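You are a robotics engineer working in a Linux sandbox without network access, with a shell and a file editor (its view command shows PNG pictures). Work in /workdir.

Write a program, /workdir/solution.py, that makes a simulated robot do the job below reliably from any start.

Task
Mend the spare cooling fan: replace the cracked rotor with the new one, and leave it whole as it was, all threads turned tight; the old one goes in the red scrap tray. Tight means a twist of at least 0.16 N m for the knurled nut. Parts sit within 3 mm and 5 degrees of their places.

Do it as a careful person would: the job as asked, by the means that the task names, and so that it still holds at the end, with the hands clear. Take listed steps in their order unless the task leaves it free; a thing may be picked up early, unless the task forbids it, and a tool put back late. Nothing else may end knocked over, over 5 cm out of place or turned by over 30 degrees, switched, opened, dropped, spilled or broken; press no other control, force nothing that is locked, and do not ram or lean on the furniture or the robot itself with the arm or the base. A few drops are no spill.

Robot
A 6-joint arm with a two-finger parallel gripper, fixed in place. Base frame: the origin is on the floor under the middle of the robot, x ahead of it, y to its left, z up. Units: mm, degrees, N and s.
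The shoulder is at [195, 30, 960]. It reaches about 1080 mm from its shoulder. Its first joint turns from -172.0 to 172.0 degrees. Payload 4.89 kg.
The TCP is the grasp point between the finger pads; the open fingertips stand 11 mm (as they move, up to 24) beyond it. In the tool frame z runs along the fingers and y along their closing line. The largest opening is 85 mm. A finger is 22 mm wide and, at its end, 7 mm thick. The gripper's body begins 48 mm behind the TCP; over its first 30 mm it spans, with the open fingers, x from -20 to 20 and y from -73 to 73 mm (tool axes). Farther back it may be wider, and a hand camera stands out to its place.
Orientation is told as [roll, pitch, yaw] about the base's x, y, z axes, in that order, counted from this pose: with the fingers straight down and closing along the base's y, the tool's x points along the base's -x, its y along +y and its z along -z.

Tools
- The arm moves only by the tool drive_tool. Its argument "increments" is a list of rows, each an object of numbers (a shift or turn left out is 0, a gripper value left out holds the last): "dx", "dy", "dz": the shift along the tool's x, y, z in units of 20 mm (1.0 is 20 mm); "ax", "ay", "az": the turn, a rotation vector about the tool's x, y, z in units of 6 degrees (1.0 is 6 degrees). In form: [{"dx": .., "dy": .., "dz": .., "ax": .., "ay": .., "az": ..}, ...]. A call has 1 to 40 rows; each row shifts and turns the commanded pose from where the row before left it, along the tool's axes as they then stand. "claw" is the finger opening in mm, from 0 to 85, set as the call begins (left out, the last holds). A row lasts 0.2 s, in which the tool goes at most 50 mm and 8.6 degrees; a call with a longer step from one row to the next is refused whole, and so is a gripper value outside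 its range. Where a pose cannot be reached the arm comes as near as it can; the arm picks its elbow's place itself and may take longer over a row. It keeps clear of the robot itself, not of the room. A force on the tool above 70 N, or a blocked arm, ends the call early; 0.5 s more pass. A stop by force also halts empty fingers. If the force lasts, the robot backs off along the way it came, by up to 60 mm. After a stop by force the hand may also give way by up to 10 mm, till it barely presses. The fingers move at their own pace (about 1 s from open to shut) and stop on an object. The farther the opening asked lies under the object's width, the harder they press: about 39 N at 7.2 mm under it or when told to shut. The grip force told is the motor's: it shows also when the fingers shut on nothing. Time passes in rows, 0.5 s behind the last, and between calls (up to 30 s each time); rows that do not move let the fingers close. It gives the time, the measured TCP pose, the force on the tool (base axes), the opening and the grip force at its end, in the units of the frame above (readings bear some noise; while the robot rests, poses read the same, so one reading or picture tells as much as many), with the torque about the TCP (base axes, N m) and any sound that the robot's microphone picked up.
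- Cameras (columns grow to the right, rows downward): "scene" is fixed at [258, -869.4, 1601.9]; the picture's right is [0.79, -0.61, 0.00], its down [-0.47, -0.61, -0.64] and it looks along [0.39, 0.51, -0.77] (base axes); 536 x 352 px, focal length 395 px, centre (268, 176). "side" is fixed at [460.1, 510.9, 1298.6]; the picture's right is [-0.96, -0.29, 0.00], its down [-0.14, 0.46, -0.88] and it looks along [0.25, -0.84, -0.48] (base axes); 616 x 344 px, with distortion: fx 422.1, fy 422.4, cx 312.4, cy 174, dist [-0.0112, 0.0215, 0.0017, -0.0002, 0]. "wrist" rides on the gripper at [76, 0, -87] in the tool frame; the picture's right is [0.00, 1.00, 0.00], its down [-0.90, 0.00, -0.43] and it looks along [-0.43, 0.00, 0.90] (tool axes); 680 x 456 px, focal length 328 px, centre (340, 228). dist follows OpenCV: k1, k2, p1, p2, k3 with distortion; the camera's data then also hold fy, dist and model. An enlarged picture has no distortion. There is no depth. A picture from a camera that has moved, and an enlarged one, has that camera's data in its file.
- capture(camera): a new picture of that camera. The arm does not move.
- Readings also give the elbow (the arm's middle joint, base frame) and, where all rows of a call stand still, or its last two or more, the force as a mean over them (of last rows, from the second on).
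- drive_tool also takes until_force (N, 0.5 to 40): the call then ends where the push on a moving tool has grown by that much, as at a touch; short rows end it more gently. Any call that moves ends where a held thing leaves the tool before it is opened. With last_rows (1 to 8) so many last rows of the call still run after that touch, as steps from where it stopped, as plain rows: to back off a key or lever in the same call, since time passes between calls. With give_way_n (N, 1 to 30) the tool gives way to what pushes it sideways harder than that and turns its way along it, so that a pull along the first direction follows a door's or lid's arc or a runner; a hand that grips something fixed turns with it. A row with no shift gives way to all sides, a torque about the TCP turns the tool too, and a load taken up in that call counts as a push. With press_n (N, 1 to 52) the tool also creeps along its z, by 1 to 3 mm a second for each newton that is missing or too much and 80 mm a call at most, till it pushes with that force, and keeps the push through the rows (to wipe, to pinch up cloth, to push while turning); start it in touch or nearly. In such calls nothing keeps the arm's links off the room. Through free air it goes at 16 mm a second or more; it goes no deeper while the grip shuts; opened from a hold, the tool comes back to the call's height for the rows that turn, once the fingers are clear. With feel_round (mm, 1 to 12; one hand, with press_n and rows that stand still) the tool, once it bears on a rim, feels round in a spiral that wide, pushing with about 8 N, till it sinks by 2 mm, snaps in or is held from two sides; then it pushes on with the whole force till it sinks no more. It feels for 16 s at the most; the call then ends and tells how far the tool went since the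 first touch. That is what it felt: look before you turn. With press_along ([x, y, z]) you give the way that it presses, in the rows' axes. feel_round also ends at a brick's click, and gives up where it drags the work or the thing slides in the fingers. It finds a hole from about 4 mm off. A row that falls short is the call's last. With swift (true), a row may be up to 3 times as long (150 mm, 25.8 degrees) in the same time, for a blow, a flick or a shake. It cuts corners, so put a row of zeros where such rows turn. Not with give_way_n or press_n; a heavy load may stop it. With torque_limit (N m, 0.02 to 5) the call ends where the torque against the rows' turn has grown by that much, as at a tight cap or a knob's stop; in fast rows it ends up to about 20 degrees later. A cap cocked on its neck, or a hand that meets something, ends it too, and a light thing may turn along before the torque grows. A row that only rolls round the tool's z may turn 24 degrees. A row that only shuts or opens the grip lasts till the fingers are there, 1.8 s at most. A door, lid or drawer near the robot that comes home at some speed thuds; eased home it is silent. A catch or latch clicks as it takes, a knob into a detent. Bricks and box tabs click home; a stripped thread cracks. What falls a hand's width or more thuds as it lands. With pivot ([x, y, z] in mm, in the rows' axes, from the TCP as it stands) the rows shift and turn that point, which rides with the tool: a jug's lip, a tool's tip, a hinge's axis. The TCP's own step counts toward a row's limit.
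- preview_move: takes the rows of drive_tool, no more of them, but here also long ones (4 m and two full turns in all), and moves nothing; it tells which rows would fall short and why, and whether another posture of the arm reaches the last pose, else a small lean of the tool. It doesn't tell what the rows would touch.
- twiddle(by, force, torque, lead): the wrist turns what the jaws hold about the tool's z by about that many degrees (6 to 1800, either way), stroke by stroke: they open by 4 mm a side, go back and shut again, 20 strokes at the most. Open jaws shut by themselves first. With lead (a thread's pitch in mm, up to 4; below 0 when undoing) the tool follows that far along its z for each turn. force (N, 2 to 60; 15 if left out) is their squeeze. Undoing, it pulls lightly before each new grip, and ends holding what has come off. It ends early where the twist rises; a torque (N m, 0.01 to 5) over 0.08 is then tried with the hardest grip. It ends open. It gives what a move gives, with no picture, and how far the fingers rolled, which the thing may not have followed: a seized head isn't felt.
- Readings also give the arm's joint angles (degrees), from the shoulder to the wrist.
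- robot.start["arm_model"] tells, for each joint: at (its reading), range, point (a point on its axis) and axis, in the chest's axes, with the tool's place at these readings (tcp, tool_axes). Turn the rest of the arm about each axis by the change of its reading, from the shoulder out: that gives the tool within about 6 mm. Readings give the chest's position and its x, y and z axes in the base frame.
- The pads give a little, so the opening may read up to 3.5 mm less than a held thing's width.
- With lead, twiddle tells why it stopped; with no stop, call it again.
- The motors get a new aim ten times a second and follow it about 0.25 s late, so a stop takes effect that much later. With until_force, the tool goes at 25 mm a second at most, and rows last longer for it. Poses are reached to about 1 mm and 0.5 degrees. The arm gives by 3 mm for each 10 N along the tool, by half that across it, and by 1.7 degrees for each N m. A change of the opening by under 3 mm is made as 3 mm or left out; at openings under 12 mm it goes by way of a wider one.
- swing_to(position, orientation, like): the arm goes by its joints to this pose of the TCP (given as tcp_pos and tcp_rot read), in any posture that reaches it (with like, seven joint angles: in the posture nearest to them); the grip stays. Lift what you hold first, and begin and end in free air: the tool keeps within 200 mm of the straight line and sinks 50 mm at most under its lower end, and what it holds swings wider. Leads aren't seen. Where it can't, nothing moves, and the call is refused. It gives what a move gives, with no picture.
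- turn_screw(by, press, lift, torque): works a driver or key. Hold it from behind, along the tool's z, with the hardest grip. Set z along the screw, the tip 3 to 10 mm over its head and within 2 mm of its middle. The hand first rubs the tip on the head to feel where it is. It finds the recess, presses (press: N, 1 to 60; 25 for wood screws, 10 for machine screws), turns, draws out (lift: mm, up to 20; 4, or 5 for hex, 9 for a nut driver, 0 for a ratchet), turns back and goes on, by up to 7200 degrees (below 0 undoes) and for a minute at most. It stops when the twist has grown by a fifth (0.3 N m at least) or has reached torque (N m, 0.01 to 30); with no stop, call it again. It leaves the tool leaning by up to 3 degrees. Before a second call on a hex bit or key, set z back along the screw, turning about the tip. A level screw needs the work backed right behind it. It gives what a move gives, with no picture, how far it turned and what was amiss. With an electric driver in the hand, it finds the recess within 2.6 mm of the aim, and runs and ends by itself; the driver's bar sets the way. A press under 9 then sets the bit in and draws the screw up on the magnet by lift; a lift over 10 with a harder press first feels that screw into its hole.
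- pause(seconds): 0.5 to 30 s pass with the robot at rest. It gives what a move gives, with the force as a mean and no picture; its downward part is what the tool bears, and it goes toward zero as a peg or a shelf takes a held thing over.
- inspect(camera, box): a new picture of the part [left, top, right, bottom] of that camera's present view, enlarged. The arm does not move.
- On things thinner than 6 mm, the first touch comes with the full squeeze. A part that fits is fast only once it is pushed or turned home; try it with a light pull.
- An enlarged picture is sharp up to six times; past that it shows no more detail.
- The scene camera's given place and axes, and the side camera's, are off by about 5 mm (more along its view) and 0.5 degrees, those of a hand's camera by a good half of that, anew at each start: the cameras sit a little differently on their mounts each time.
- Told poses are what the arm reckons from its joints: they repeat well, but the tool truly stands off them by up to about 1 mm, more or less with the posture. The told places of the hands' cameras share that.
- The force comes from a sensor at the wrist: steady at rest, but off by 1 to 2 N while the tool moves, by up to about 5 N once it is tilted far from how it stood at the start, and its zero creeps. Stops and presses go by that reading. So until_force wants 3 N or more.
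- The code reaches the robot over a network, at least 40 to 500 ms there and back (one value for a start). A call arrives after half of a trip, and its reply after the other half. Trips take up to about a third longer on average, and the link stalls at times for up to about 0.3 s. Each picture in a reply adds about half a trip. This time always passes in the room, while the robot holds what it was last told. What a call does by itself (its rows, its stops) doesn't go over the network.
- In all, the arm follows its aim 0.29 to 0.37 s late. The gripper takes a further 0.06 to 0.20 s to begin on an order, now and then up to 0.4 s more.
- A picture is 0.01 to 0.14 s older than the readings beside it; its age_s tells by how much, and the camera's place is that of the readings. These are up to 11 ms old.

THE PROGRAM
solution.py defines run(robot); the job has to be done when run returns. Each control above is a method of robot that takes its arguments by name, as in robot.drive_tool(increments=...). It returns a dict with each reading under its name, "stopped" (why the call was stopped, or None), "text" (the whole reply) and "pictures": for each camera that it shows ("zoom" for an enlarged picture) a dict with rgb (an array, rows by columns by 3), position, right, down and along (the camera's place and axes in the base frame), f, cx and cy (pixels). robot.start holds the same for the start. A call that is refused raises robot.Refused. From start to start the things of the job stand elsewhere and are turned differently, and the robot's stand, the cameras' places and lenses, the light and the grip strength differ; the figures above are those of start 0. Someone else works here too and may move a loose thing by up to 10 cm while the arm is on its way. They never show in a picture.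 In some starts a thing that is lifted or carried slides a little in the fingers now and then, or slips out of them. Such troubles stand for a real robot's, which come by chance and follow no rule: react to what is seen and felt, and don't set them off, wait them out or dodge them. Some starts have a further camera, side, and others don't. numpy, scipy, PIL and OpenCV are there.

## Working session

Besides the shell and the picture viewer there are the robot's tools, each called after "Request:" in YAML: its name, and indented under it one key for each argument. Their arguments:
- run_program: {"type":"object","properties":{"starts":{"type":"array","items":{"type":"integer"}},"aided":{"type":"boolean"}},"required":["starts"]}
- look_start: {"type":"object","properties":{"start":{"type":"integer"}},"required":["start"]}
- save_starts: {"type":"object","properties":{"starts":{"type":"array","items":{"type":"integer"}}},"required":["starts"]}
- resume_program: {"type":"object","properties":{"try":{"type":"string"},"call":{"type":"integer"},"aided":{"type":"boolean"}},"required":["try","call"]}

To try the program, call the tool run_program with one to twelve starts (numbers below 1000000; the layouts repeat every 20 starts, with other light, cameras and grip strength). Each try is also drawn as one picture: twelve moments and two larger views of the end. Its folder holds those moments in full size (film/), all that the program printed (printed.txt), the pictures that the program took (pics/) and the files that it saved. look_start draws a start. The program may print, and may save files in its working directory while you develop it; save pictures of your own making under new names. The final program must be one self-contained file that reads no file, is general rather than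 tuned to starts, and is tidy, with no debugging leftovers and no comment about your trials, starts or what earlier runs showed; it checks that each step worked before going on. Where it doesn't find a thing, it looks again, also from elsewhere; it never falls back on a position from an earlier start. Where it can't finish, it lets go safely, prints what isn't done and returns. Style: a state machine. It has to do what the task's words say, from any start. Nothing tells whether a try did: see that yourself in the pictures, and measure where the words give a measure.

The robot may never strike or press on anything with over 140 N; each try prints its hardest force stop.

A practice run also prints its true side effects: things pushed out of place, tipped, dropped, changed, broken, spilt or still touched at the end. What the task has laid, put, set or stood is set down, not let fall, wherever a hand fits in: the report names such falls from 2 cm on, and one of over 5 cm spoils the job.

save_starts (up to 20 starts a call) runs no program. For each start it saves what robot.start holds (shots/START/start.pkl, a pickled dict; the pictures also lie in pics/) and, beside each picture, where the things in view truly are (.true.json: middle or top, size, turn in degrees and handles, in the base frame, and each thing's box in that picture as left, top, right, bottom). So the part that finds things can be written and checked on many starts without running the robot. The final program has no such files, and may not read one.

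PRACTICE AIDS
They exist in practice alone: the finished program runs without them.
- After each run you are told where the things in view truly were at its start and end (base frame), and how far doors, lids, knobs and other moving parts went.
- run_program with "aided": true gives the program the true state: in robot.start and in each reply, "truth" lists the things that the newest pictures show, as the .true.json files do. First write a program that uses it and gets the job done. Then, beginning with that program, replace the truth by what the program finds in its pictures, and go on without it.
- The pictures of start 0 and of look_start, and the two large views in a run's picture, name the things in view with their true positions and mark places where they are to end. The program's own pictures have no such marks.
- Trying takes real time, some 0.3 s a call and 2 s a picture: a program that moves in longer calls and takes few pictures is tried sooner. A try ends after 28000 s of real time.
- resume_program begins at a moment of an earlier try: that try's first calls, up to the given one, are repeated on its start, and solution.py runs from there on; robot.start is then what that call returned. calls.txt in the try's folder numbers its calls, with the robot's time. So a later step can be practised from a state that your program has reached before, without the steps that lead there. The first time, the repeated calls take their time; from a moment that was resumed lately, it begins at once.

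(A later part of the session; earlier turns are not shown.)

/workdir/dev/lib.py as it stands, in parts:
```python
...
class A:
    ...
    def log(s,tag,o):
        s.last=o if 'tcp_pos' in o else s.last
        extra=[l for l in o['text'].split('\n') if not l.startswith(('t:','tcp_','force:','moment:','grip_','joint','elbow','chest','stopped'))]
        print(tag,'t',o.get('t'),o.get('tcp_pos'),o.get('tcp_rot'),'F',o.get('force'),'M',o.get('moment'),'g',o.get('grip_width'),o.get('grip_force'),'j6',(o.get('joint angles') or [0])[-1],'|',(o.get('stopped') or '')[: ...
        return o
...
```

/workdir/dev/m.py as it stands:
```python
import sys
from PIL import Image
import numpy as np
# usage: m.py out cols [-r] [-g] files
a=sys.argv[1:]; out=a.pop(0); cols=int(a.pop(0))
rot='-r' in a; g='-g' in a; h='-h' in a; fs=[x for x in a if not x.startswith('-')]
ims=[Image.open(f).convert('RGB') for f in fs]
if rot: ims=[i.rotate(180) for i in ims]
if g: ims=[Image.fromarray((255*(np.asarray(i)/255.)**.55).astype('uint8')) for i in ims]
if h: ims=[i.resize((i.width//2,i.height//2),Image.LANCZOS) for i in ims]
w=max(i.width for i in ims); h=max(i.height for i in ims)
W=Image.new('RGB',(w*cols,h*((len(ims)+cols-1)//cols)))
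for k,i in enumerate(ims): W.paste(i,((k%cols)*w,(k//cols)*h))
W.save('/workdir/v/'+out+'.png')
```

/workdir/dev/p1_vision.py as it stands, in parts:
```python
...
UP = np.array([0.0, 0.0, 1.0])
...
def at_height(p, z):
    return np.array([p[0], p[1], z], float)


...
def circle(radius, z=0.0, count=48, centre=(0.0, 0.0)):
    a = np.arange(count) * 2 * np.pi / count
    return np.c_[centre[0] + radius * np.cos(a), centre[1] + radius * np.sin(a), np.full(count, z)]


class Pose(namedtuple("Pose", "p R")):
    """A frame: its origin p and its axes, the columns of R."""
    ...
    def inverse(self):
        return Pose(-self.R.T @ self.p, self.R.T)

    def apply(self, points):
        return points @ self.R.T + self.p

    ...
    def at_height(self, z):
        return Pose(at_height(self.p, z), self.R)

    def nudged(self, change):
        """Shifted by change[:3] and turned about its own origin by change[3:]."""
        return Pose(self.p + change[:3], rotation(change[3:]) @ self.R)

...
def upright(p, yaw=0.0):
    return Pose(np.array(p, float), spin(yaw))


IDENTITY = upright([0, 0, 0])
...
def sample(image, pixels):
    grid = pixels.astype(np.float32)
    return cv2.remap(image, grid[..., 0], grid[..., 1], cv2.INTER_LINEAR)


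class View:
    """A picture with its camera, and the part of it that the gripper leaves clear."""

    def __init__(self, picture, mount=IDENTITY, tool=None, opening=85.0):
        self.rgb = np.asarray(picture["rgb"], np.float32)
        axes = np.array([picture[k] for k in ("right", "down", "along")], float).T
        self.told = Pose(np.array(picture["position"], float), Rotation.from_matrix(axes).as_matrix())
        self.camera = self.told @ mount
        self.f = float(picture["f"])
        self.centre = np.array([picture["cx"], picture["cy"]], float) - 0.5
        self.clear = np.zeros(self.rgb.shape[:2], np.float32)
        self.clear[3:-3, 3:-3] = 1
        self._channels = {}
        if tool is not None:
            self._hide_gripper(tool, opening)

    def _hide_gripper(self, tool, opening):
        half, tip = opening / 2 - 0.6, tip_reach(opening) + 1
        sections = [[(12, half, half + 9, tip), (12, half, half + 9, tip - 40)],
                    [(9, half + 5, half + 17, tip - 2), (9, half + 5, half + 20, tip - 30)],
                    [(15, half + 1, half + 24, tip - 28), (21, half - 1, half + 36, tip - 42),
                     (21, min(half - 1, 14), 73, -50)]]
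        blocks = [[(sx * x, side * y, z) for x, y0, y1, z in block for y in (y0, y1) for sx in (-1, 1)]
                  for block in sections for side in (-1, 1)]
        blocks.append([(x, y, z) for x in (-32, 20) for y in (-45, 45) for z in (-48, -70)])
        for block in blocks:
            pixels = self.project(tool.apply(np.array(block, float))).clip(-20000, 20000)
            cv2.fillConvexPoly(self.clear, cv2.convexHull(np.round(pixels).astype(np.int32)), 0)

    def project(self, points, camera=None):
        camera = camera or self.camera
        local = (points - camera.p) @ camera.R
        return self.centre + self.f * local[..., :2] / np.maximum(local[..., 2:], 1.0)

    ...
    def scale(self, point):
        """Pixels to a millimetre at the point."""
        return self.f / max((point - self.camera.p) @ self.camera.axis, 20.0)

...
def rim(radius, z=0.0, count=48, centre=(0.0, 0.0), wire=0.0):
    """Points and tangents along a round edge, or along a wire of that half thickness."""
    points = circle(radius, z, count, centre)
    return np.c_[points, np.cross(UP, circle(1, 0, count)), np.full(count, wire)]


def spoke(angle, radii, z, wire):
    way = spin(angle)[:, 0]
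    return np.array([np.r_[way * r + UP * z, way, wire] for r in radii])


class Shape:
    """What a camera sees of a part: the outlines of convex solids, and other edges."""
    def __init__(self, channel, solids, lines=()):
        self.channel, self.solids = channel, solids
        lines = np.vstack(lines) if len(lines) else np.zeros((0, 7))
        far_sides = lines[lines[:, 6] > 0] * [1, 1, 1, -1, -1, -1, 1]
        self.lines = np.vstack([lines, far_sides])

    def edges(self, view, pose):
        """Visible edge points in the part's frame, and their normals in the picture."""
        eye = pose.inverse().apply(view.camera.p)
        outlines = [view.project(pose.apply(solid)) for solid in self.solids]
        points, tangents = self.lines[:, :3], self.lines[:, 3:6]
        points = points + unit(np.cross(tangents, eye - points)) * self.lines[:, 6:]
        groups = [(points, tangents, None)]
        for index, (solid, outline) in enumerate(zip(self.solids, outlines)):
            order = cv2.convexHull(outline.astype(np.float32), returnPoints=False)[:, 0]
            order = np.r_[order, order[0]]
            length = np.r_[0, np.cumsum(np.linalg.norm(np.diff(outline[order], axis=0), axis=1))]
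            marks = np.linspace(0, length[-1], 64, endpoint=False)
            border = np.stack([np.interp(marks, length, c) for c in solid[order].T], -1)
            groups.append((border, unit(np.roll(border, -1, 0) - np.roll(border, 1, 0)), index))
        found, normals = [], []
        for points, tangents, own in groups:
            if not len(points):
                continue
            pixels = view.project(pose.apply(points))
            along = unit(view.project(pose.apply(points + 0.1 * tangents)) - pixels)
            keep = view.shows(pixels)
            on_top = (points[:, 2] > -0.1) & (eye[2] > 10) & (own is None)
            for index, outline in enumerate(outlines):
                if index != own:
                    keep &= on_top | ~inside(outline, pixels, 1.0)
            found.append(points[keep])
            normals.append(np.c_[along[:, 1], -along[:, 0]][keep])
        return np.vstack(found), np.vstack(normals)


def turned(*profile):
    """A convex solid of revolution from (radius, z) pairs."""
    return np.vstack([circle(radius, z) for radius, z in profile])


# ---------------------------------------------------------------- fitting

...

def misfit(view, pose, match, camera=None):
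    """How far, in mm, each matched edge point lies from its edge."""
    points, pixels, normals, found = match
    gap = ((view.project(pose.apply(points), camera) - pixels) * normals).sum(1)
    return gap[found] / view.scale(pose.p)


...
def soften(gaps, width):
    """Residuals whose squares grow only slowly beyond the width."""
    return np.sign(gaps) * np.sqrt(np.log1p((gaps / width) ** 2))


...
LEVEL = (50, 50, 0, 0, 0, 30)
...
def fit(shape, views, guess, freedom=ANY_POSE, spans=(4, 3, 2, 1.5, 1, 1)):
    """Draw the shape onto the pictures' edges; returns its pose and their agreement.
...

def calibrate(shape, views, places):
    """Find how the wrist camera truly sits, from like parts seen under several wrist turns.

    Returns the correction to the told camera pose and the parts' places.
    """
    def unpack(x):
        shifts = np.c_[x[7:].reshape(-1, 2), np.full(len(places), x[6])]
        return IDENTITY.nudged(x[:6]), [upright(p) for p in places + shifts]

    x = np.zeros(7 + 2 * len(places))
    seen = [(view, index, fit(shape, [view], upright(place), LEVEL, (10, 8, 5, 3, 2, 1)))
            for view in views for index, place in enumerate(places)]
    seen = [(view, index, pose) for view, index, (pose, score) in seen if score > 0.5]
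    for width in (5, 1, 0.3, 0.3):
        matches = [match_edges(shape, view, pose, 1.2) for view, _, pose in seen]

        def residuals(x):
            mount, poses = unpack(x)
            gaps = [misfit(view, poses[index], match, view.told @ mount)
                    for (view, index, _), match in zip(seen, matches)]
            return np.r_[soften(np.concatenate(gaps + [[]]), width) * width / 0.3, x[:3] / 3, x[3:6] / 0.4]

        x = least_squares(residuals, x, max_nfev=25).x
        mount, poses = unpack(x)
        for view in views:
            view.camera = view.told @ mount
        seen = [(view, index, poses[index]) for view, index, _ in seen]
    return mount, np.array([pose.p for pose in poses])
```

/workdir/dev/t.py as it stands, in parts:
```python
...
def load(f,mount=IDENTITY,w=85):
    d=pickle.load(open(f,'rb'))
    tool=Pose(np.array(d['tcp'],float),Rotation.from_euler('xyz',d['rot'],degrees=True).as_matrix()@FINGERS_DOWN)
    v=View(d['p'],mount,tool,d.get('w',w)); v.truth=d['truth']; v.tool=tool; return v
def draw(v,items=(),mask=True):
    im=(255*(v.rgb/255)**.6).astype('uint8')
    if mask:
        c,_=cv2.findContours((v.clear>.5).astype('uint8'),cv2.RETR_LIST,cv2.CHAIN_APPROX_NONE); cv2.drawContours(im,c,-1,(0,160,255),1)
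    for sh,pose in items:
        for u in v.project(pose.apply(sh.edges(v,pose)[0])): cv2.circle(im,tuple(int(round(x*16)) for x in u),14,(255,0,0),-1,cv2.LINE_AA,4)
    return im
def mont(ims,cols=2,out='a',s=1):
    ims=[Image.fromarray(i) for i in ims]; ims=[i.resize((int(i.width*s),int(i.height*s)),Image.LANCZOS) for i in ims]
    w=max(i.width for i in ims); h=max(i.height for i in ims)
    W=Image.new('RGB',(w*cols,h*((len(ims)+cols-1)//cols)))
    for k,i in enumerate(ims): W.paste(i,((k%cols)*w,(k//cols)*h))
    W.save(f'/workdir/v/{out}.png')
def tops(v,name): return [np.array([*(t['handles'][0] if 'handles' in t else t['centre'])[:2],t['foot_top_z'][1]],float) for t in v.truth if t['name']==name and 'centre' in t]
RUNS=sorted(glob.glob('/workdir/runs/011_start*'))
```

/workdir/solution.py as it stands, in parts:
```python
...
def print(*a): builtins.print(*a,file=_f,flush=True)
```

View /workdir/v/a.png

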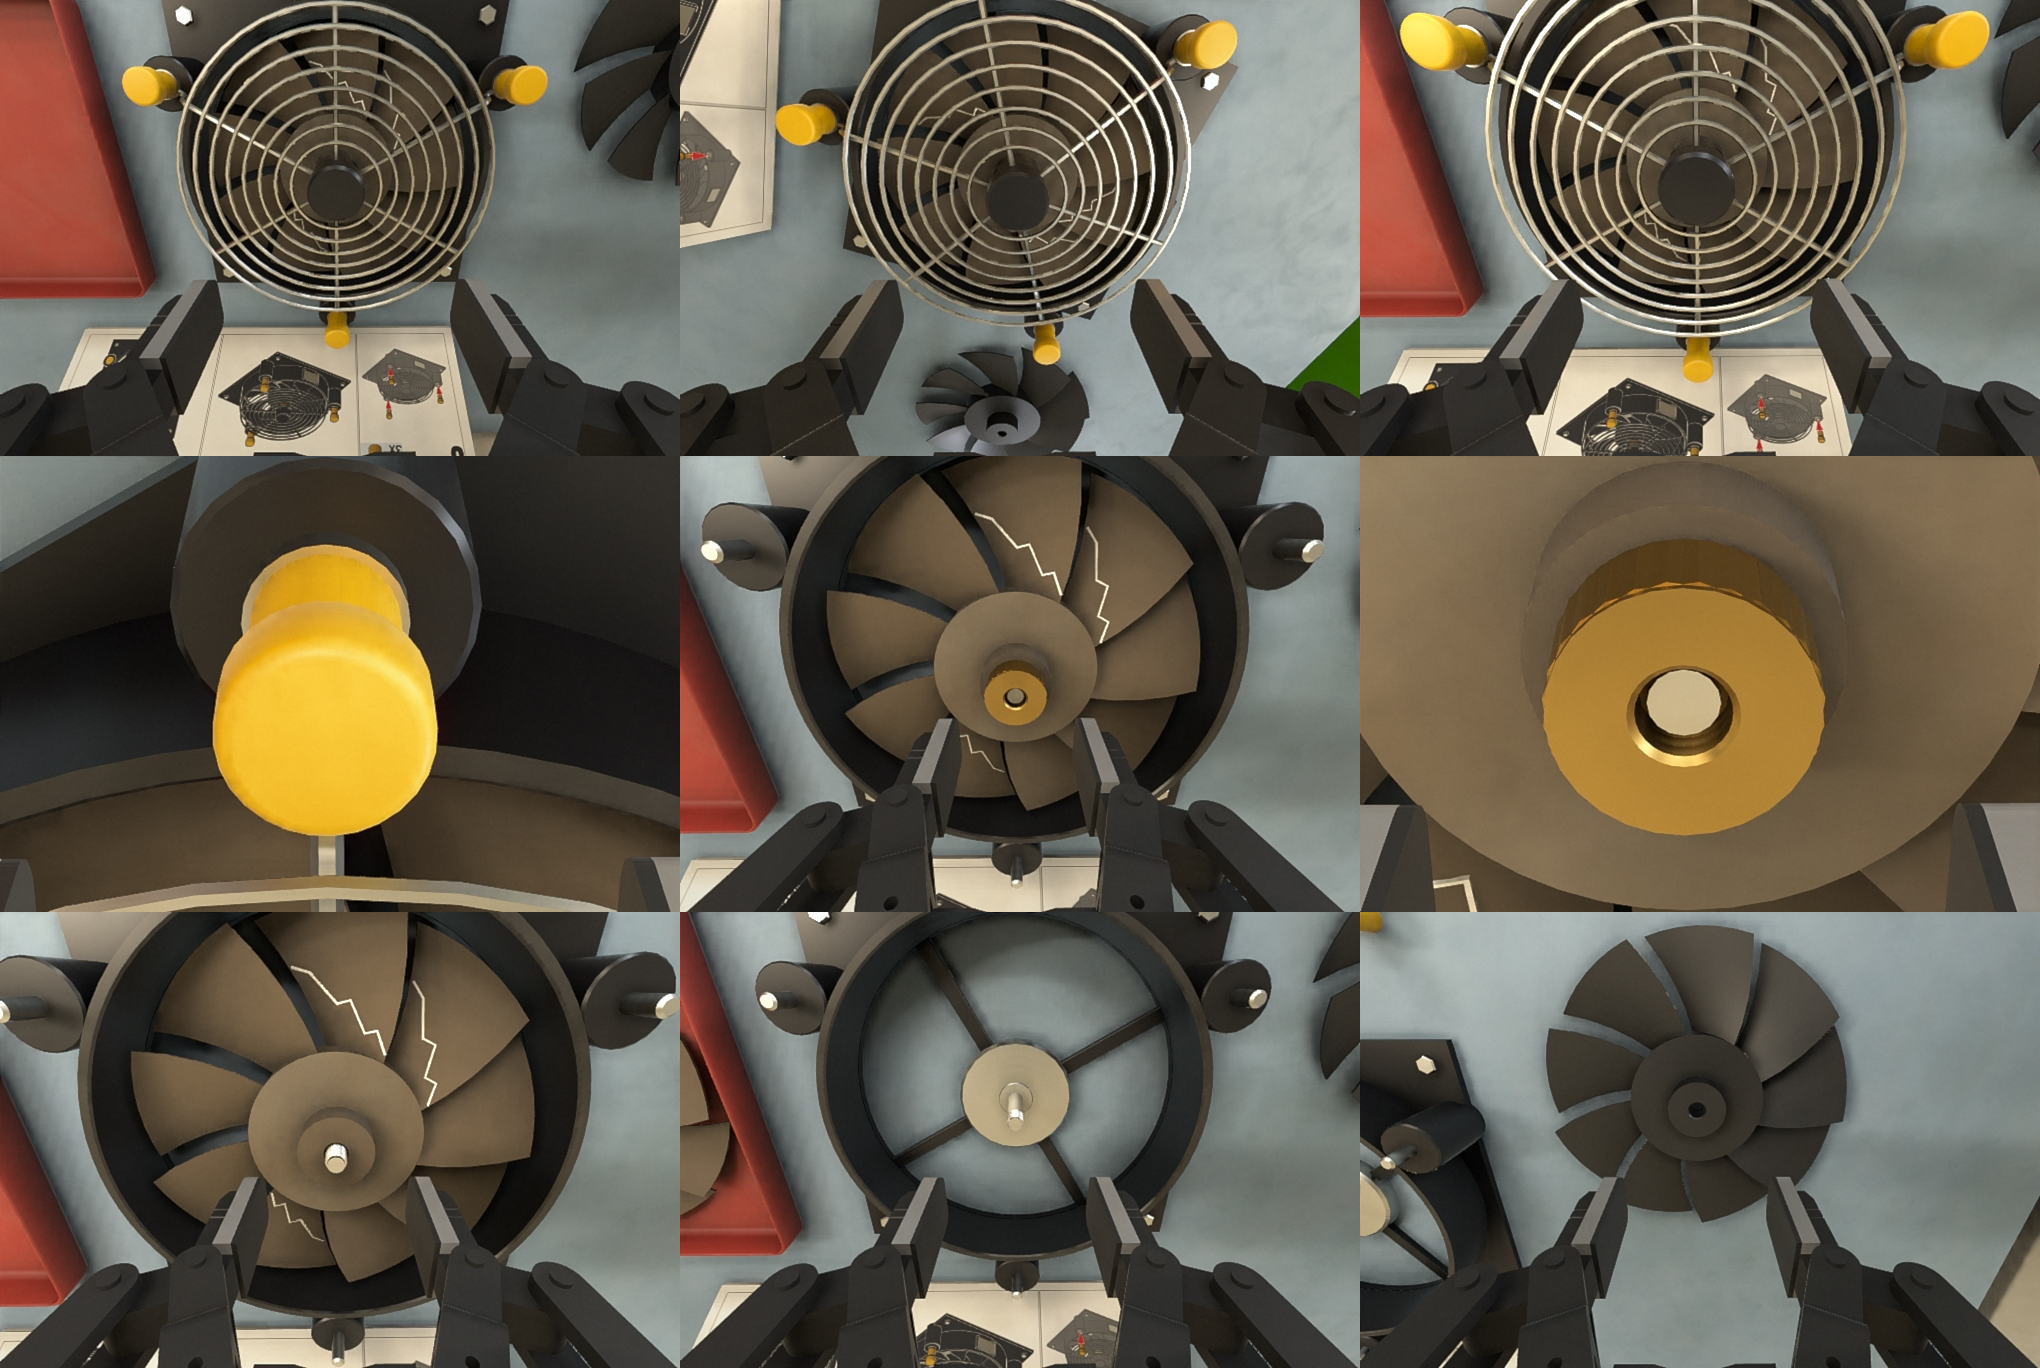

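View /workdir/start0/pics/000_scene.png

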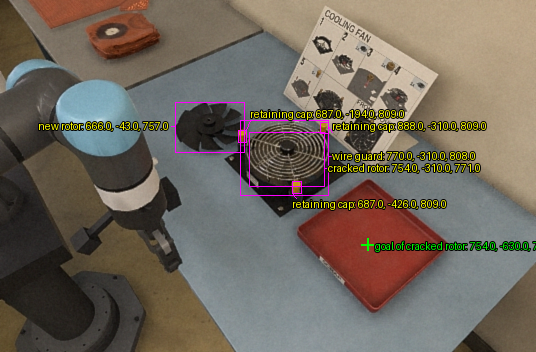

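```bash
cd /workdir; grep -l feel_round dev/*.py; grep -h -i "feel\|felt\|spiral" runs/00*/printed.txt runs/010*/printed.txt | cut -c1-420 | head -12; echo; for d in runs/011_start*; do echo -n "${d:14} "; grep -h HAND $d/log.txt $d/printed.txt 2>/dev/null | sort -u | awk '{gsub(/[\[\]]/," "); if (($6>1.0)||($3>1||$3<-1)) printf "%s(%s,%s,%s t%s) ",$2,$3,$4,$5,$6}'; echo; done; grep -h HAND runs/011_start15/{log,printed}.txt | sort -u
```

```text
1 
10 hcap0b(-1.3,0.1,-22.6 t0) hoa(3.,-2.4,-19. t0) hob(3.7,-2.6,-22.8 t0) 
12 hcap0d(-0.1,-0.7,-22.1 t5) hgc(1.1,0.2,-17.9 t0) hoa(3.9,-3.5,-18.8 t0) hob(4.,-3.6,-19.2 t0) 
15 hcap1b(-0.6,0.5,-23. t2) hgd(-1.3,0.7,-18. t0) hoa(3.5,-3.2,-18.5 t0) hob(3.5,-3.2,-24.9 t0) 
2 hcap1a(-1.1,1.1,-22.6 t1) hoa(4.3,-3.2,-19.3 t0) hob(3.7,-2.9,-19.3 t1) hra(-1.2,0.,-18.4 t0) 
3 hcap1b(-1.1,-0.4,-23.8 t0) hoa(3.4,-3.4,-19.1 t0) 
4 hcap1b(-1.3,0.1,-22.9 t0) hnb(-1.1,0.,-19.5 t0) hoa(3.5,-3.6,-19. t1) hob(2.7,-3.9,-19.5 t0) 
5 hcap0b(-1.5,0.2,-23.2 t0) hoa(2.8,-2.5,-19.5 t0) hob(3.5,-1.9,-19.2 t0) 
6 hcap2c(1.4,0.1,-23.2 t0) hna(1.5,1.1,-18. t0) hnb(1.9,0.2,-18.1 t0) hoa(4.3,-3.,-19.8 t1) hob(5.1,-2.7,-19.3 t1) 
7 hoa(4.1,-3.2,-18.4 t0) hob(4.,-3.3,-19.2 t0) 
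8 hnb(1.1,1.1,-19. t0) hnd(1.1,0.,-19.1 t0) hoa(3.2,-3.2,-19.9 t0) hob(4.4,-2.4,-19.8 t0) 
9 hoa(3.5,-2.9,-19.2 t0) hob(3.5,-3.6,-19.3 t0) 
HAND hcap0a [ -0.1   0.5 -23.5] 0 -90.0 21.5 39.0
HAND hcap0b [ -0.4   0.4 -23.1] 0 -150.0 21.5 38.6
HAND hcap0c [ -0.4   0.3 -23. ] 0 -150.0 21.5 38.7
HAND hcap0d [  0.1   1.1 -23.7] 0 -90.0 21.5 38.4
HAND hcap1a [ -0.3   0.4 -22.8] 0 -90.0 21.8 39.2
HAND hcap1b [ -0.6   0.5 -23. ] 2 -90.0 21.5 38.6
HAND hcap1c [  0.5   0.3 -22.4] 0 -90.0 21.8 38.5
HAND hcap1d [ -0.1   0.8 -22.2] 0 -90.0 21.8 38.3
HAND hcap2a [  0.1  -0.2 -22.8] 0 -90.0 21.5 38.4
HAND hcap2b [  0.6   0.6 -22.8] 0 -30.0 21.5 38.8
HAND hcap2c [  0.6   0.3 -23.6] 0 -30.0 21.5 39.1
HAND hcap2d [ -0.4   0.2 -23.6] 0 -90.0 21.5 39.3
HAND hga [  0.1   1.1 -17. ] 0 -90.0 40.0 38.9
HAND hgb [  0.7   0.3 -16.4] 1 -90.0 40.0 39.0
HAND hgc [  0.    0.4 -18. ] 0 -90.0 40.0 38.7
HAND hgd [ -1.3   0.7 -18. ] 0 -90.0 40.0 38.6
HAND hna [ -1.    1.  -18.5] 0 172.0 29.6 38.7
HAND hnb [  0.    1.2 -18.4] 0 171.0 29.6 38.3
HAND hnc [  0.2   0.9 -20.2] 0 171.0 29.6 38.9
HAND hnd [  0.1   0.7 -19.3] 0 -67.0 29.6 38.5
HAND hoa [  3.5  -3.2 -18.5] 0 -90.0 38.1 38.7
HAND hob [  3.5  -3.2 -24.9] 0 -89.0 38.1 39.1
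HAND hra [ -0.2   0.2 -17.3] 1 76.0 36.6 38.6
HAND hrb [ -0.6   0.9 -17.8] 0 76.0 36.6 38.5
```

```bash
cd /workdir; r=runs/011_start; python dev/m.py a 3 -g ${r}3/lost.png ${r}10/lost.png ${r}15/new_z.png ${r}15/hra.png ${r}15/hrb.png ${r}4/hgc.png ${r}4/hgd.png ${r}4/guard_far0.png ${r}4/hnd.png; grep -h -B3 LOST ${r}{1,3,10}/printed.txt | cut -c1-260
```

```text
(no output)
```

View /workdir/v/a.png

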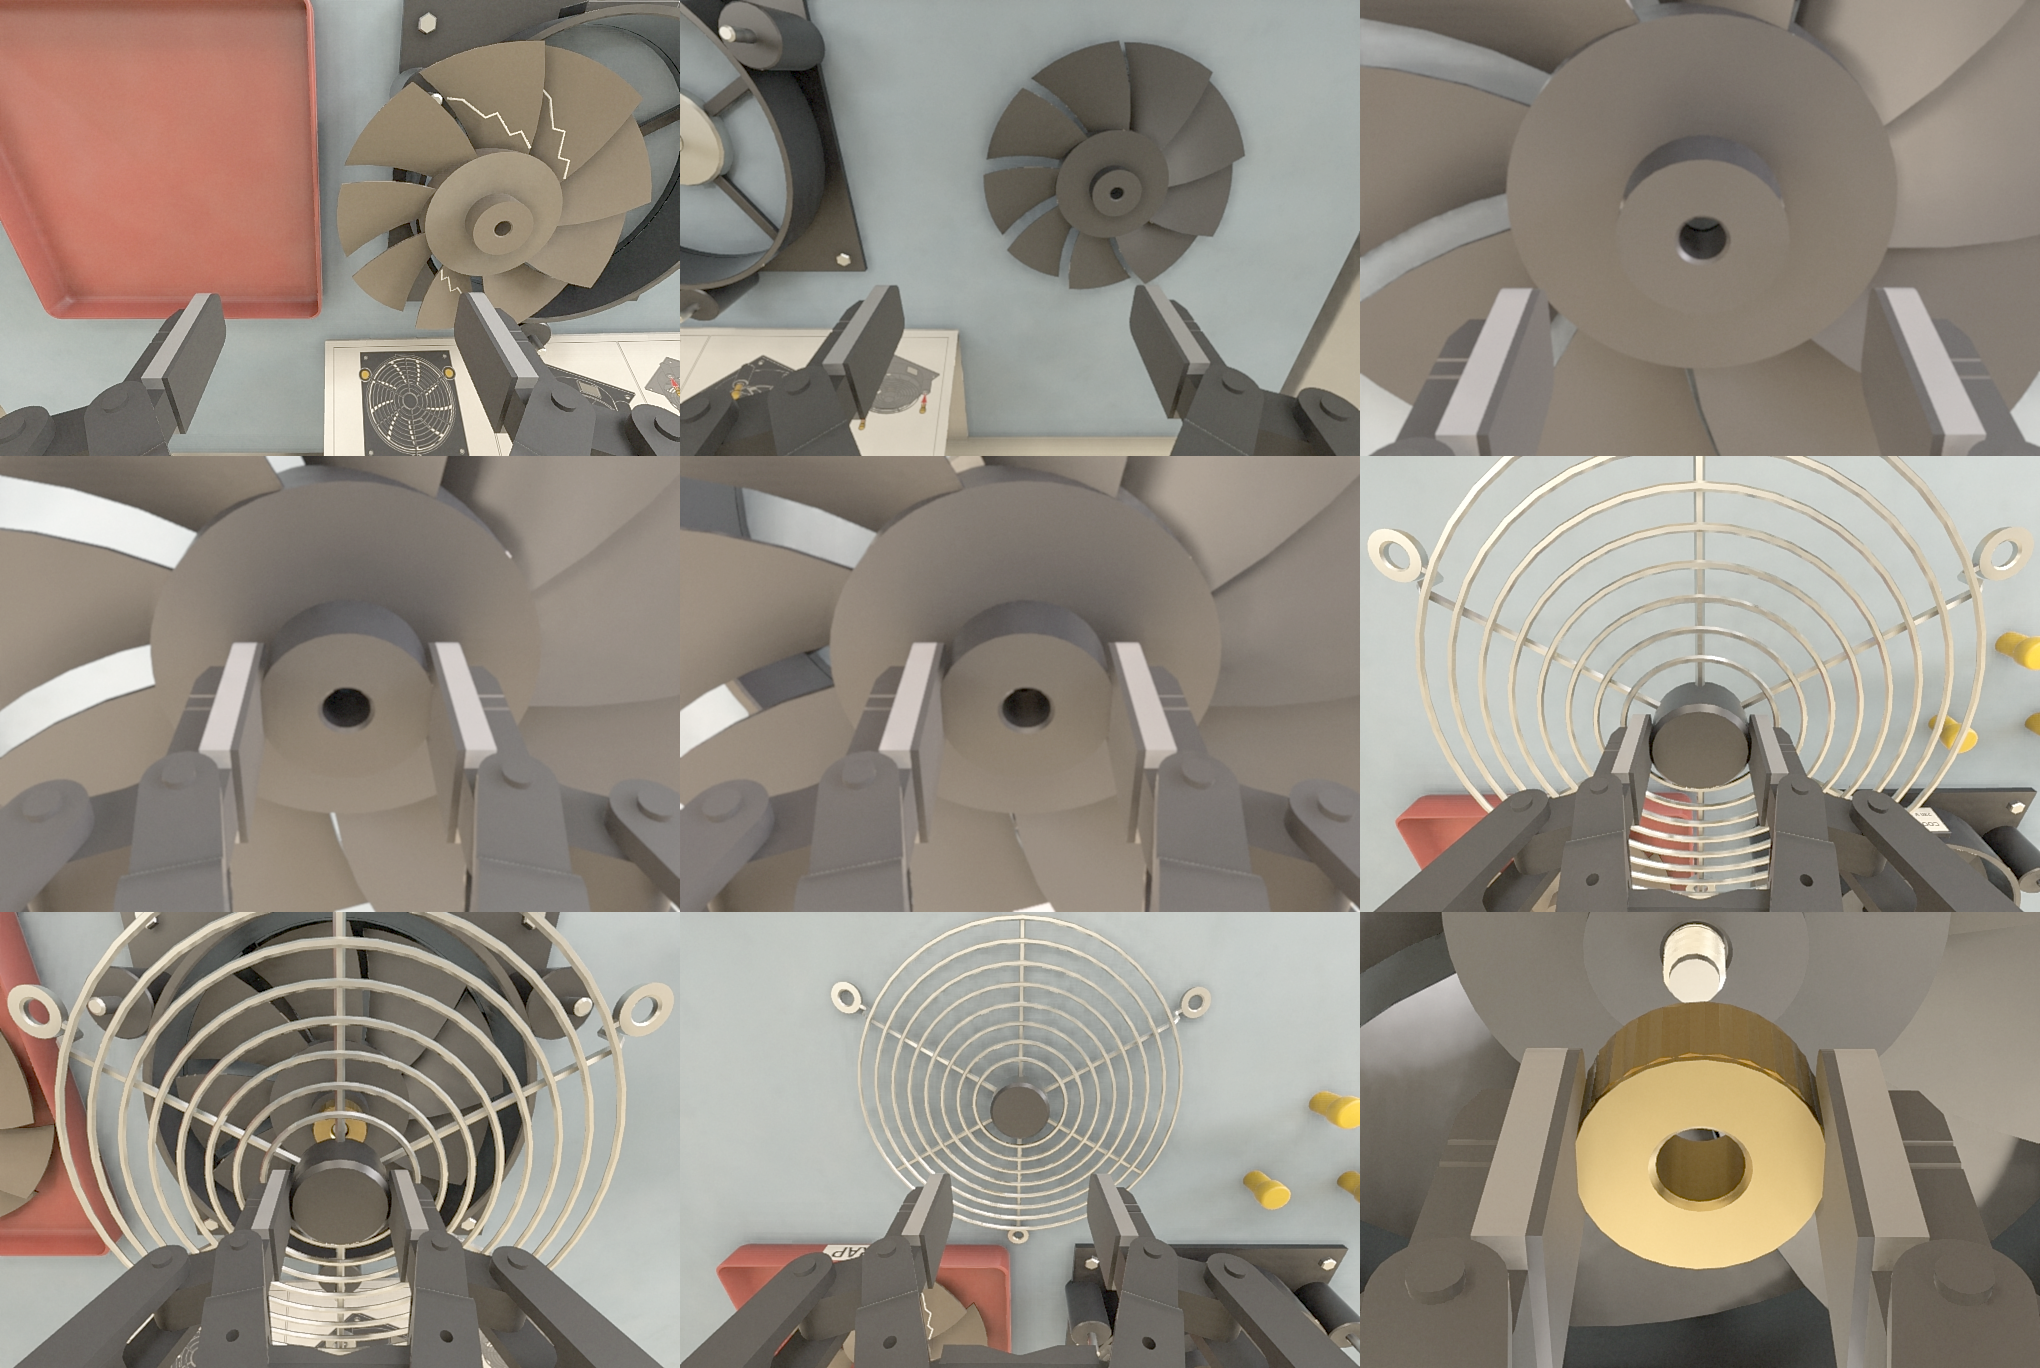

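```bash
cd /workdir; python - <<'E'
s=open('dev/p1_vision.py').read()
a=s.index('    def __init__(self, picture, mount'); b=s.index('    def _hide_gripper')
s=s[:a]+'''    def __init__(self, picture, tool=None, opening=85.0, mount=np.zeros(6)):
        self.rgb = np.asarray(picture["rgb"], np.float32)
        axes = np.array([picture[k] for k in ("right", "down", "along")], float).T
        self.told = Pose(np.array(picture["position"], float), Rotation.from_matrix(axes).as_matrix())
        self.tool, self.camera = tool, self.told
        self.f = float(picture["f"])
        self.centre = np.array([picture["cx"], picture["cy"]], float) - 0.5
        self.clear = np.zeros(self.rgb.shape[:2], np.float32)
        self.clear[3:-3, 3:-3] = 1
        self._channels = {}
        if tool:
            self.remount(mount)
            self._hide_gripper(opening)

    def remount(self, mount):
        """Correct the told camera pose by three shifts and three turns, in the tool's axes."""
        self.camera = self.told.nudged(np.r_[self.tool.R @ mount[:3], self.tool.R @ mount[3:]])

'''+s[b:]
s=s.replace('def _hide_gripper(self, tool, opening)','def _hide_gripper(self, opening)').replace('self.project(tool.apply(np.array(block','self.project(self.tool.apply(np.array(block')
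s=s.replace('''    def project(self, points, camera=None):
        camera = camera or self.camera
        local = (points - camera.p) @ camera.R
''','''    def project(self, points):
        local = (points - self.camera.p) @ self.camera.R
''')
s=s.replace('def misfit(view, pose, match, camera=None)','def misfit(view, pose, match)').replace('pose.apply(points), camera)','pose.apply(points))')
s=s[:s.index('def calibrate')]+'''def calibrate(views, fan):
    """Find how the wrist camera truly sits, from the caps seen under several wrist turns.

    Returns the correction to its mount, the fan's pose and the remaining error.  A shift
    along the fingers can't be told from the fan's height, and is left at zero.
    """
    def unpack(x):
        mount = np.r_[x[:2], 0, x[2:5]]
        for view in views:
            view.remount(mount)
        return mount, fan.nudged(np.r_[x[5:8], 0, 0, x[8]])

    def gaps(x):
        caps = unpack(x)[1].apply(CAP_SEATS)
        return np.concatenate([(view.project(caps[index]) - pixel) / view.scale(caps[index])
                               for view, index, pixel in sightings])

    x = np.zeros(9)
    for spans in ((10, 8, 5, 3, 2, 1), (2, 1, 1), (1, 1)):
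        sightings = []
        for index, place in enumerate(unpack(x)[1].apply(CAP_SEATS)):
            for view in views:
                cap, score = fit(CAP, [view], upright(place), LEVEL, spans)
                if score > 0.5:
                    sightings.append((view, index, view.project(cap.p)))
        x = least_squares(lambda x: np.r_[soften(gaps(x), 0.3) * 1.5, x[:2] / 3, x[2:5] / 0.3], x).x
    return *unpack(x), gaps(x)


CAP = Shape("yellow", [turned((9, 0), (10.4, -0.6), (11, -2), (11, -9), (10.4, -10.4), (9, -11)),
                       turned((8.5, -11), (8.5, -29))])
CAP_SEATS = circle(134, 83, 3)
'''
open('dev/p1_vision.py','w').write(s)
s=open('dev/t.py').read()
s=s.replace("mount=IDENTITY","mount=np.zeros(6)").replace("View(d['p'],mount,tool,d.get('w',w))","View(d['p'],tool,d.get('w',w),mount)")
open('dev/t.py','w').write(s)
E
cat > dev/t1.py <<'E'
from t import *
M={}
for d in RUNS:
    vs=[load(f'{d}/cal{i}.pkl') for i in range(4)]+[load(f'{d}/cap{i}.pkl',w=45) for i in range(3)]
    C=tops(vs[0],'wire guard')[0]; C[2]=740; t0=time.time()
    m,F,g=calibrate(vs,upright(C+[1,-1,2],1))
    print(d[-7:],m,F.p-C,round(F.yaw,2),len(g)//2,g.std().round(2),abs(g).max().round(2),round(time.time()-t0,1))
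    m[2]=F.p[2]-740; M[d]=(m,F.at_height(740).p,F.yaw)
pickle.dump(M,open('/workdir/dev/mounts.pkl','wb'))
E
python dev/t1.py
```

```text
_start1 [ 1.32 -0.45  0.   -0.24  0.08  0.34] [0.21 0.56 1.22] 0.0 15 0.13 0.3 0.9
start10 [ 1.48  0.45  0.   -0.25  0.14 -0.15] [-0.18 -1.39  0.05] -0.03 14 0.12 0.4 0.9
start12 [-4.36  1.01  0.   -0.06  0.08  0.  ] [-0.52  0.07  4.89] -0.02 14 0.13 0.35 0.9
start15 [ 0.36 -1.74  0.   -0.07  0.01 -0.05] [-0.41 -1.01 -1.35] -0.01 13 0.18 0.43 0.9
_start2 [-0.4   0.68  0.   -0.26 -0.25  0.08] [ 0.34 -0.83  1.28] -0.05 15 0.09 0.23 0.8
_start3 [ 2.64  0.42  0.   -0.   -0.04  0.26] [-0.32  0.66  3.34] -0.04 15 0.12 0.4 0.8
_start4 [-0.36 -0.16  0.    0.11  0.09 -0.11] [ 0.22 -0.07 -3.58] 0.05 15 0.12 0.27 0.8
_start5 [ 3.01  1.01  0.    0.01  0.35 -0.12] [-0.07 -0.93 -2.44] -0.01 15 0.17 0.61 0.9
_start6 [-3.68 -0.57  0.    0.07  0.02  0.1 ] [-0.33 -0.84 -1.65] -0.16 15 0.12 0.3 0.9
_start7 [-0.28 -0.73  0.   -0.17 -0.08  0.09] [-0.45  0.25  0.97] -0.08 15 0.06 0.14 0.8
_start8 [1.2  0.24 0.   0.27 0.41 0.15] [-0.19 -1.26 -2.57] -0.04 15 0.14 0.44 0.8
_start9 [-2.27  0.19  0.    0.33  0.34  0.12] [-0.06  0.43  0.31] 0.02 15 0.14 0.45 0.9
```

```bash
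cd /workdir; cat >> dev/t.py <<'E'
try: MOUNTS=pickle.load(open('/workdir/dev/mounts.pkl','rb'))
except Exception: pass
E
cat > dev/t2.py <<'E'
from t import *
# r-z maps of circular edge evidence about a known axis
def rz(sets,rs,zs,mode):
    acc=np.zeros((len(zs),len(rs))); n=acc+1e-6
    a=np.linspace(0,2*np.pi,120,endpoint=False)
    for v,c in sets:
        im=np.log(v.rgb.mean(2)+20)
        for i,z in enumerate(zs):
            P=np.stack([c[0]+rs[None]*np.cos(a)[:,None],c[1]+rs[None]*np.sin(a)[:,None],np.full((120,len(rs)),z)],-1)
            u=v.project(P); s=sample(im,u); ok=sample(v.clear,u)>.99
            if mode=='edge': g=np.abs(np.gradient(ndimage.gaussian_filter(s,(1,1)),axis=1))/(rs[1]-rs[0]); s=g/(g+.15)
            acc[i]+=(s*ok).sum(0); n[i]+=ok.sum(0)
    return acc/n
def peaks(m,rs,zs,k=12,size=(9,9)):
    p=np.argwhere(m==ndimage.maximum_filter(m,size)); p=p[np.argsort(-m[p[:,0],p[:,1]])][:k]
    print([(round(float(rs[j]),2),round(float(zs[i]),2),round(float(m[i,j]),2)) for i,j in p])
def S(names,off=0,runs=RUNS[:6]): return [(load(f'{d}/{n}.pkl',MOUNTS[d][0],w),MOUNTS[d][1]+off) for d in runs for n,w in names if glob.glob(f'{d}/{n}.pkl')]
rs=np.arange(15,125,.25); zs=np.arange(805,820,.5); peaks(rz(S([(f'cal{i}',85) for i in range(4)]+[(f'cap{i}',45) for i in range(3)],runs=RUNS[:3]),rs,zs,'v'),rs,zs,10,(61,25))
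rs=np.arange(2,25,.1); zs=np.arange(770,806,.25); print('nut'); peaks(rz(S([('nut0_z',45)]),rs,zs,'edge'),rs,zs)
rs=np.arange(2,52,.15); zs=np.arange(750,806,.25); print('rotor'); peaks(rz(S([('old_z',55)]),rs,zs,'edge'),rs,zs)
rs=np.arange(90,135,.25); zs=np.arange(745,800,.5); print('outer'); peaks(rz(S([('old_near0',55),('old_far0',55)]),rs,zs,'edge'),rs,zs)
rs=np.arange(2,50,.25); zs=np.arange(745,805,.5); print('empty'); peaks(rz(S([('empty',55)]),rs,zs,'edge'),rs,zs)
rs=np.arange(12,25,.25); zs=np.arange(805,835,.5); print('knob'); peaks(rz(S([('guardon',55),('cal3',85)]),rs,zs,'edge'),rs,zs,5)
rs=np.arange(1,25,.25); zs=np.arange(785,815,.5); print('pin'); peaks(rz(S([('guardon',55)],CAP_SEATS[1],RUNS)+S([('guardon',55)],CAP_SEATS[2],RUNS),rs,zs,'edge'),rs,zs,8)
E
python dev/t2.py
```

```text
[(110.5, 812.0, 5.15), (99.25, 812.5, 5.13), (88.0, 812.5, 5.13), (76.75, 812.5, 5.11), (65.5, 812.5, 5.09), (54.5, 812.5, 5.08), (43.25, 812.5, 5.08), (32.0, 812.5, 5.05), (124.75, 819.5, 4.73)]
nut
[(4.0, 799.0, 0.93), (5.3, 801.25, 0.89), (15.0, 802.25, 0.8), (6.1, 802.25, 0.75), (19.0, 773.0, 0.42), (14.2, 785.75, 0.39), (13.1, 783.0, 0.39), (9.7, 788.5, 0.38), (14.7, 787.25, 0.38), (10.9, 790.5, 0.36), (19.0, 788.25, 0.35), (18.3, 796.75, 0.33)]
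rotor
[(4.1, 799.0, 0.8), (45.95, 773.0, 0.79), (5.15, 788.0, 0.64), (4.4, 784.0, 0.62), (2.45, 780.75, 0.47), (18.95, 787.75, 0.43), (19.1, 773.5, 0.34), (47.9, 783.75, 0.31), (7.4, 805.0, 0.3), (47.45, 782.0, 0.3), (2.45, 773.75, 0.3), (48.2, 785.75, 0.29)]
outer
[(112.0, 788.5, 0.68), (117.0, 789.5, 0.64), (108.0, 761.0, 0.37), (106.25, 767.5, 0.36), (121.5, 781.5, 0.36), (124.25, 776.0, 0.34), (128.5, 771.5, 0.31), (103.25, 799.5, 0.28), (133.25, 766.5, 0.28), (95.0, 778.5, 0.24), (132.75, 773.5, 0.23), (97.5, 785.0, 0.23)]
empty
[(38.0, 752.0, 0.73), (2.75, 781.0, 0.53), (4.25, 797.5, 0.42), (4.75, 787.0, 0.4), (11.75, 756.0, 0.37), (12.25, 753.0, 0.37), (5.0, 775.5, 0.36), (5.25, 761.5, 0.31), (5.25, 767.0, 0.29), (5.0, 754.0, 0.29), (8.25, 767.0, 0.27), (9.75, 763.0, 0.24)]
knob
[(20.0, 825.0, 0.54), (18.25, 829.0, 0.47), (21.25, 832.5, 0.43), (19.75, 834.5, 0.42), (23.5, 828.0, 0.38)]
pin
[(4.0, 806.5, 0.76), (17.75, 789.0, 0.68), (9.75, 793.5, 0.65), (5.25, 793.5, 0.65), (1.5, 802.0, 0.5), (7.0, 801.5, 0.47), (1.75, 787.5, 0.46), (9.25, 800.5, 0.46)]
```

```bash
cd /workdir; python - <<'E'
s=open('dev/p1_vision.py').read()
s=s[:s.index('\n\nCAP = Shape')]+'\n'
a=s.index('# ---------------------------------------------------------------- fitting')
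s=s[:a]+'''CAP = Shape("yellow", [turned((9, 0), (10.4, -0.6), (11, -2), (11, -9), (10.4, -10.4), (9, -11)),
                       turned((8.5, -11), (8.5, -29))])
NUT = Shape("shade", [turned((14.9, 0), (14.9, -14))], [rim(6.1, 0, 24), rim(5.3, -0.9, 24)])
ROTOR = Shape("shade", [turned((19, 0), (19, -15))], [rim(46, -15, 120), rim(19), rim(5.2, -0.3, 32)])
GUARD = Shape("shade", [turned((18.5, 0), (20, -2), (20, -14))],
              [rim(radius, -14.7, int(radius / 2), wire=1.1) for radius in np.linspace(32, 110.5, 8)]
              + [spoke(angle, np.linspace(37.6, 105, 7), -16, 1.2) for angle in range(0, 360, 60)]
              + [rim(radius, -33, 24, eye) for eye in circle(134, 0, 3) for radius in (5.3, 10)])
CAP_SEATS = circle(134, 83, 3)


'''+s[a:]
open('dev/p1_vision.py','w').write(s)
E
cat > dev/t3.py <<'E'
from t import *
def held(d,n,w,sh,z,free=(3,2,6,4,4,0),show=None):
    v=load(f'{d}/{n}.pkl',MOUNTS[d][0],w); g=upright(v.tool.p-UP*z); p,s=fit(sh,[v],g,free)
    if show is not None: show.append(draw(v,[(sh,p)]))
    return v,p,s
ims=[]
for sh,w,z,h,names,pre in ((CAP,21.6,9,29,['hcap0c','hcap0d'],('pcap0_z',40,769)),(NUT,29.6,12,14,['hnc','hnd'],('nut1_z',50,754)),(ROTOR,37,11,34,['hra','hrb'],('new_z',55,774)),(GUARD,40,10,37,['hgc','hgd'],('guard_near0',55,777))):
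    print(names)
    for d in RUNS:
        if not glob.glob(f'{d}/{names[1]}.pkl'): continue
        sw=ims if d.endswith('15') else None
        v=load(f'{d}/{pre[0]}.pkl',MOUNTS[d][0],pre[1]); t0=time.time(); q,s=fit(sh,[v],upright(at_height(v.tool.p,pre[2])),LEVEL); o=f'{d[-3:]} {time.time()-t0:.2f}s {s:.2f}'
        if sw is not None: ims.append(draw(v,[(sh,q)]))
        q2,_=fit(sh,[v],q); o+=f' dz {q2.p[2]-q.p[2]:4.1f} t{q2.tilt:.1f}'
        for k,n in enumerate(names):
            v,p,s=held(d,n,w,sh,z,(3,3,6,4,4,3),sw if k else None)
            if k==0: o+=f' pre {v.tool.inverse().apply(q.p)[:2]}'
            o+=f' | {v.tool.inverse().apply(p.apply(-UP*h))-UP*(h+z)} t{p.tilt:.1f} {s:.2f}'
        print(o)
mont(ims,3)
E
python dev/t3.py
```

```text
['hcap0c', 'hcap0d']
t12 0.03s 1.00 dz  0.6 t0.5 pre [0.99 0.79] | [ 1.34 -0.03 -0.85] t0.4 1.00 | [ 0.68 -1.2  -1.42] t3.8 0.92
t15 0.02s 1.00 dz  1.5 t0.7 pre [ 0.15 -1.03] | [ 0.43 -0.19 -0.2 ] t0.4 0.98 | [ 0.34  0.29 -0.05] t0.4 0.94
rt2 0.03s 1.00 dz  0.2 t0.5 pre [-1.05 -0.36] | [-0.73 -0.12 -0.77] t1.0 0.98 | [-0.31 -0.37 -0.47] t0.5 1.00
rt4 0.03s 1.00 dz  1.8 t0.7 pre [-0.41 -1.15] | [-0.21 -0.05  0.  ] t0.7 0.98 | [ 0.16 -0.21 -0.22] t1.1 1.00
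rt5 0.02s 1.00 dz  1.9 t1.0 pre [0.25 0.17] | [0.34 0.06 0.2 ] t0.2 0.96 | [ 0.49  0.62 -0.43] t1.0 1.00
rt6 0.03s 1.00 dz  0.9 t0.5 pre [ 0.46 -1.59] | [ 0.87 -0.46  0.24] t0.2 0.98 | [ 1.18 -0.45 -0.  ] t0.6 0.98
rt8 0.02s 1.00 dz  1.7 t0.7 pre [-0.05 -1.47] | [ 0.09 -0.62  0.07] t0.7 0.98 | [ 0.57 -0.64 -0.21] t0.5 0.98
rt9 0.03s 1.00 dz  2.2 t0.8 pre [-0.02  0.78] | [ 0.58  0.41 -0.23] t0.2 0.98 | [ 0.5   0.33 -0.62] t0.7 0.98
['hnc', 'hnd']
t12 0.03s 0.89 dz  0.8 t0.3 pre [0.85 0.06] | [ 1.05  0.15 -0.9 ] t0.2 1.00 | [ 0.49 -0.15 -0.32] t1.3 0.83
t15 0.03s 0.88 dz  0.8 t0.4 pre [ 0.68 -0.78] | [ 0.62 -0.48  0.98] t0.3 1.00 | [-0.21  0.36  0.54] t0.9 0.85
rt2 0.03s 0.86 dz  0.4 t0.7 pre [ 0.41 -0.98] | [ 0.22  0.19 -0.78] t0.4 0.98 | [ 1.23 -0.84 -0.67] t1.4 0.79
rt4 0.03s 0.88 dz  0.7 t1.2 pre [-0.31 -0.1 ] | [ 0.28 -0.27 -0.38] t0.1 1.00 | [-0.28  0.32 -0.3 ] t1.3 0.88
rt5 0.03s 0.88 dz  1.7 t0.5 pre [-0.22 -2.12] | [ 0.7  -0.31 -0.34] t0.1 0.97 | [ 0.59  0.39 -0.15] t1.2 0.83
rt6 0.03s 0.86 dz  1.2 t0.4 pre [ 0.89 -0.31] | [ 0.85 -0.51 -0.17] t0.7 0.95 | [ 1.67 -0.45 -0.14] t1.1 0.86
rt7 0.03s 0.92 dz  0.5 t0.3 pre [-0.21  1.25] | [ 0.39  0.6  -0.2 ] t0.1 1.00 | [ 0.05 -0.52 -0.5 ] t0.5 0.79
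rt8 0.03s 0.89 dz  1.4 t0.7 pre [ 1.03 -0.94] | [ 1.16 -0.44  0.13] t0.1 0.97 | [ 1.52 -0.26 -0.29] t1.1 0.83
rt9 0.03s 0.89 dz  0.6 t0.6 pre [-0.13  0.22] | [-0.    0.23  0.22] t0.4 0.99 | [-0.28 -0.24 -0.01] t0.8 0.84
['hra', 'hrb']
t12 0.03s 0.76 dz -0.1 t0.1 pre [ 0.81 -0.54] | [1.   0.29 0.52] t0.3 0.86 | [0.68 0.21 0.67] t0.4 0.82
t15 0.03s 0.76 dz -0.6 t0.1 pre [ 1.32 -1.33] | [ 0.16 -0.6  -0.17] t0.5 0.80 | [ 0.44 -0.42 -0.2 ] t0.1 0.81
rt2 0.04s 0.77 dz -0.8 t0.1 pre [ 0.03 -0.47] | [ 0.09 -0.31  0.9 ] t0.0 0.85 | [ 0.12 -0.06  1.34] t0.5 0.81
rt4 0.03s 0.88 dz -0.2 t0.0 pre [ 0.82 -0.16] | [ 0.01 -0.37  0.49] t0.0 0.74 | [-0.04 -0.45  0.32] t0.0 0.76
rt5 0.03s 0.86 dz  5.9 t0.1 pre [-0.17 -0.42] | [ 0.27 -0.48  0.56] t0.1 0.94 | [ 0.29 -0.17  0.39] t0.0 0.76
rt6 0.03s 0.80 dz -0.3 t0.1 pre [-0.67 -0.86] | [-0.13 -0.5  -0.01] t0.2 0.92 | [-0.08 -0.22  0.12] t0.2 0.90
rt7 0.03s 0.86 dz -0.4 t0.1 pre [0.99 0.03] | [0.14 0.56 0.51] t0.1 0.78 | [0.16 0.82 0.29] t0.1 0.81
rt8 0.03s 0.89 dz -0.7 t0.0 pre [-0.01 -1.09] | [ 0.08 -0.42  0.14] t0.1 0.78 | [ 0.28 -0.14  0.43] t0.1 0.78
rt9 0.03s 0.88 dz -0.6 t0.0 pre [ 1.03 -0.15] | [0.54 0.33 0.86] t0.1 0.95 | [0.38 0.39 0.78] t0.2 0.82
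['hgc', 'hgd']
t12 0.05s 0.71 dz -0.5 t0.1 pre [-0.01  0.47] | [-0.07 -0.32  1.21] t0.2 0.71 | [0.12 0.04 1.2 ] t0.1 0.71
t15 0.05s 0.72 dz -0.3 t0.2 pre [ 0.72 -1.43] | [ 0.65 -0.65  1.16] t0.4 0.71 | [ 1.11 -0.41  1.26] t0.1 0.66
rt2 0.06s 0.14 dz  1.2 t1.1 pre [-32.89 -62.47] | [ 0.15 -0.27  1.42] t0.2 0.65 | [0.22 0.45 1.54] t0.2 0.67
rt4 0.05s 0.73 dz -0.3 t0.1 pre [ 0.   -0.22] | [-0.13 -0.21  0.8 ] t0.2 0.66 | [ 0.06 -0.07  1.08] t0.3 0.67
rt5 0.04s 0.74 dz -0.5 t0.0 pre [0.64 0.14] | [ 0.2  -0.67  0.75] t0.3 0.70 | [ 0.51 -0.17  0.55] t0.1 0.69
rt6 0.05s 0.66 dz -0.7 t0.1 pre [ 0.74 -0.74] | [ 0.47 -0.94  0.95] t0.3 0.66 | [ 0.81 -0.3   0.81] t0.4 0.74
rt7 0.05s 0.62 dz -0.8 t0.3 pre [-0.98  1.12] | [-1.62  0.77 -0.32] t1.1 0.25 | [-1.79  0.65 -0.28] t0.9 0.26
rt8 0.06s 0.69 dz -0.6 t0.1 pre [ 0.46 -0.81] | [ 0.42 -0.36  1.29] t0.1 0.66 | [ 0.26 -0.01  1.17] t0.2 0.69
rt9 0.05s 0.66 dz -0.9 t0.0 pre [0.09 0.91] | [-0.16  0.47  1.  ] t0.2 0.63 | [0.27 0.03 0.76] t0.5 0.72
```

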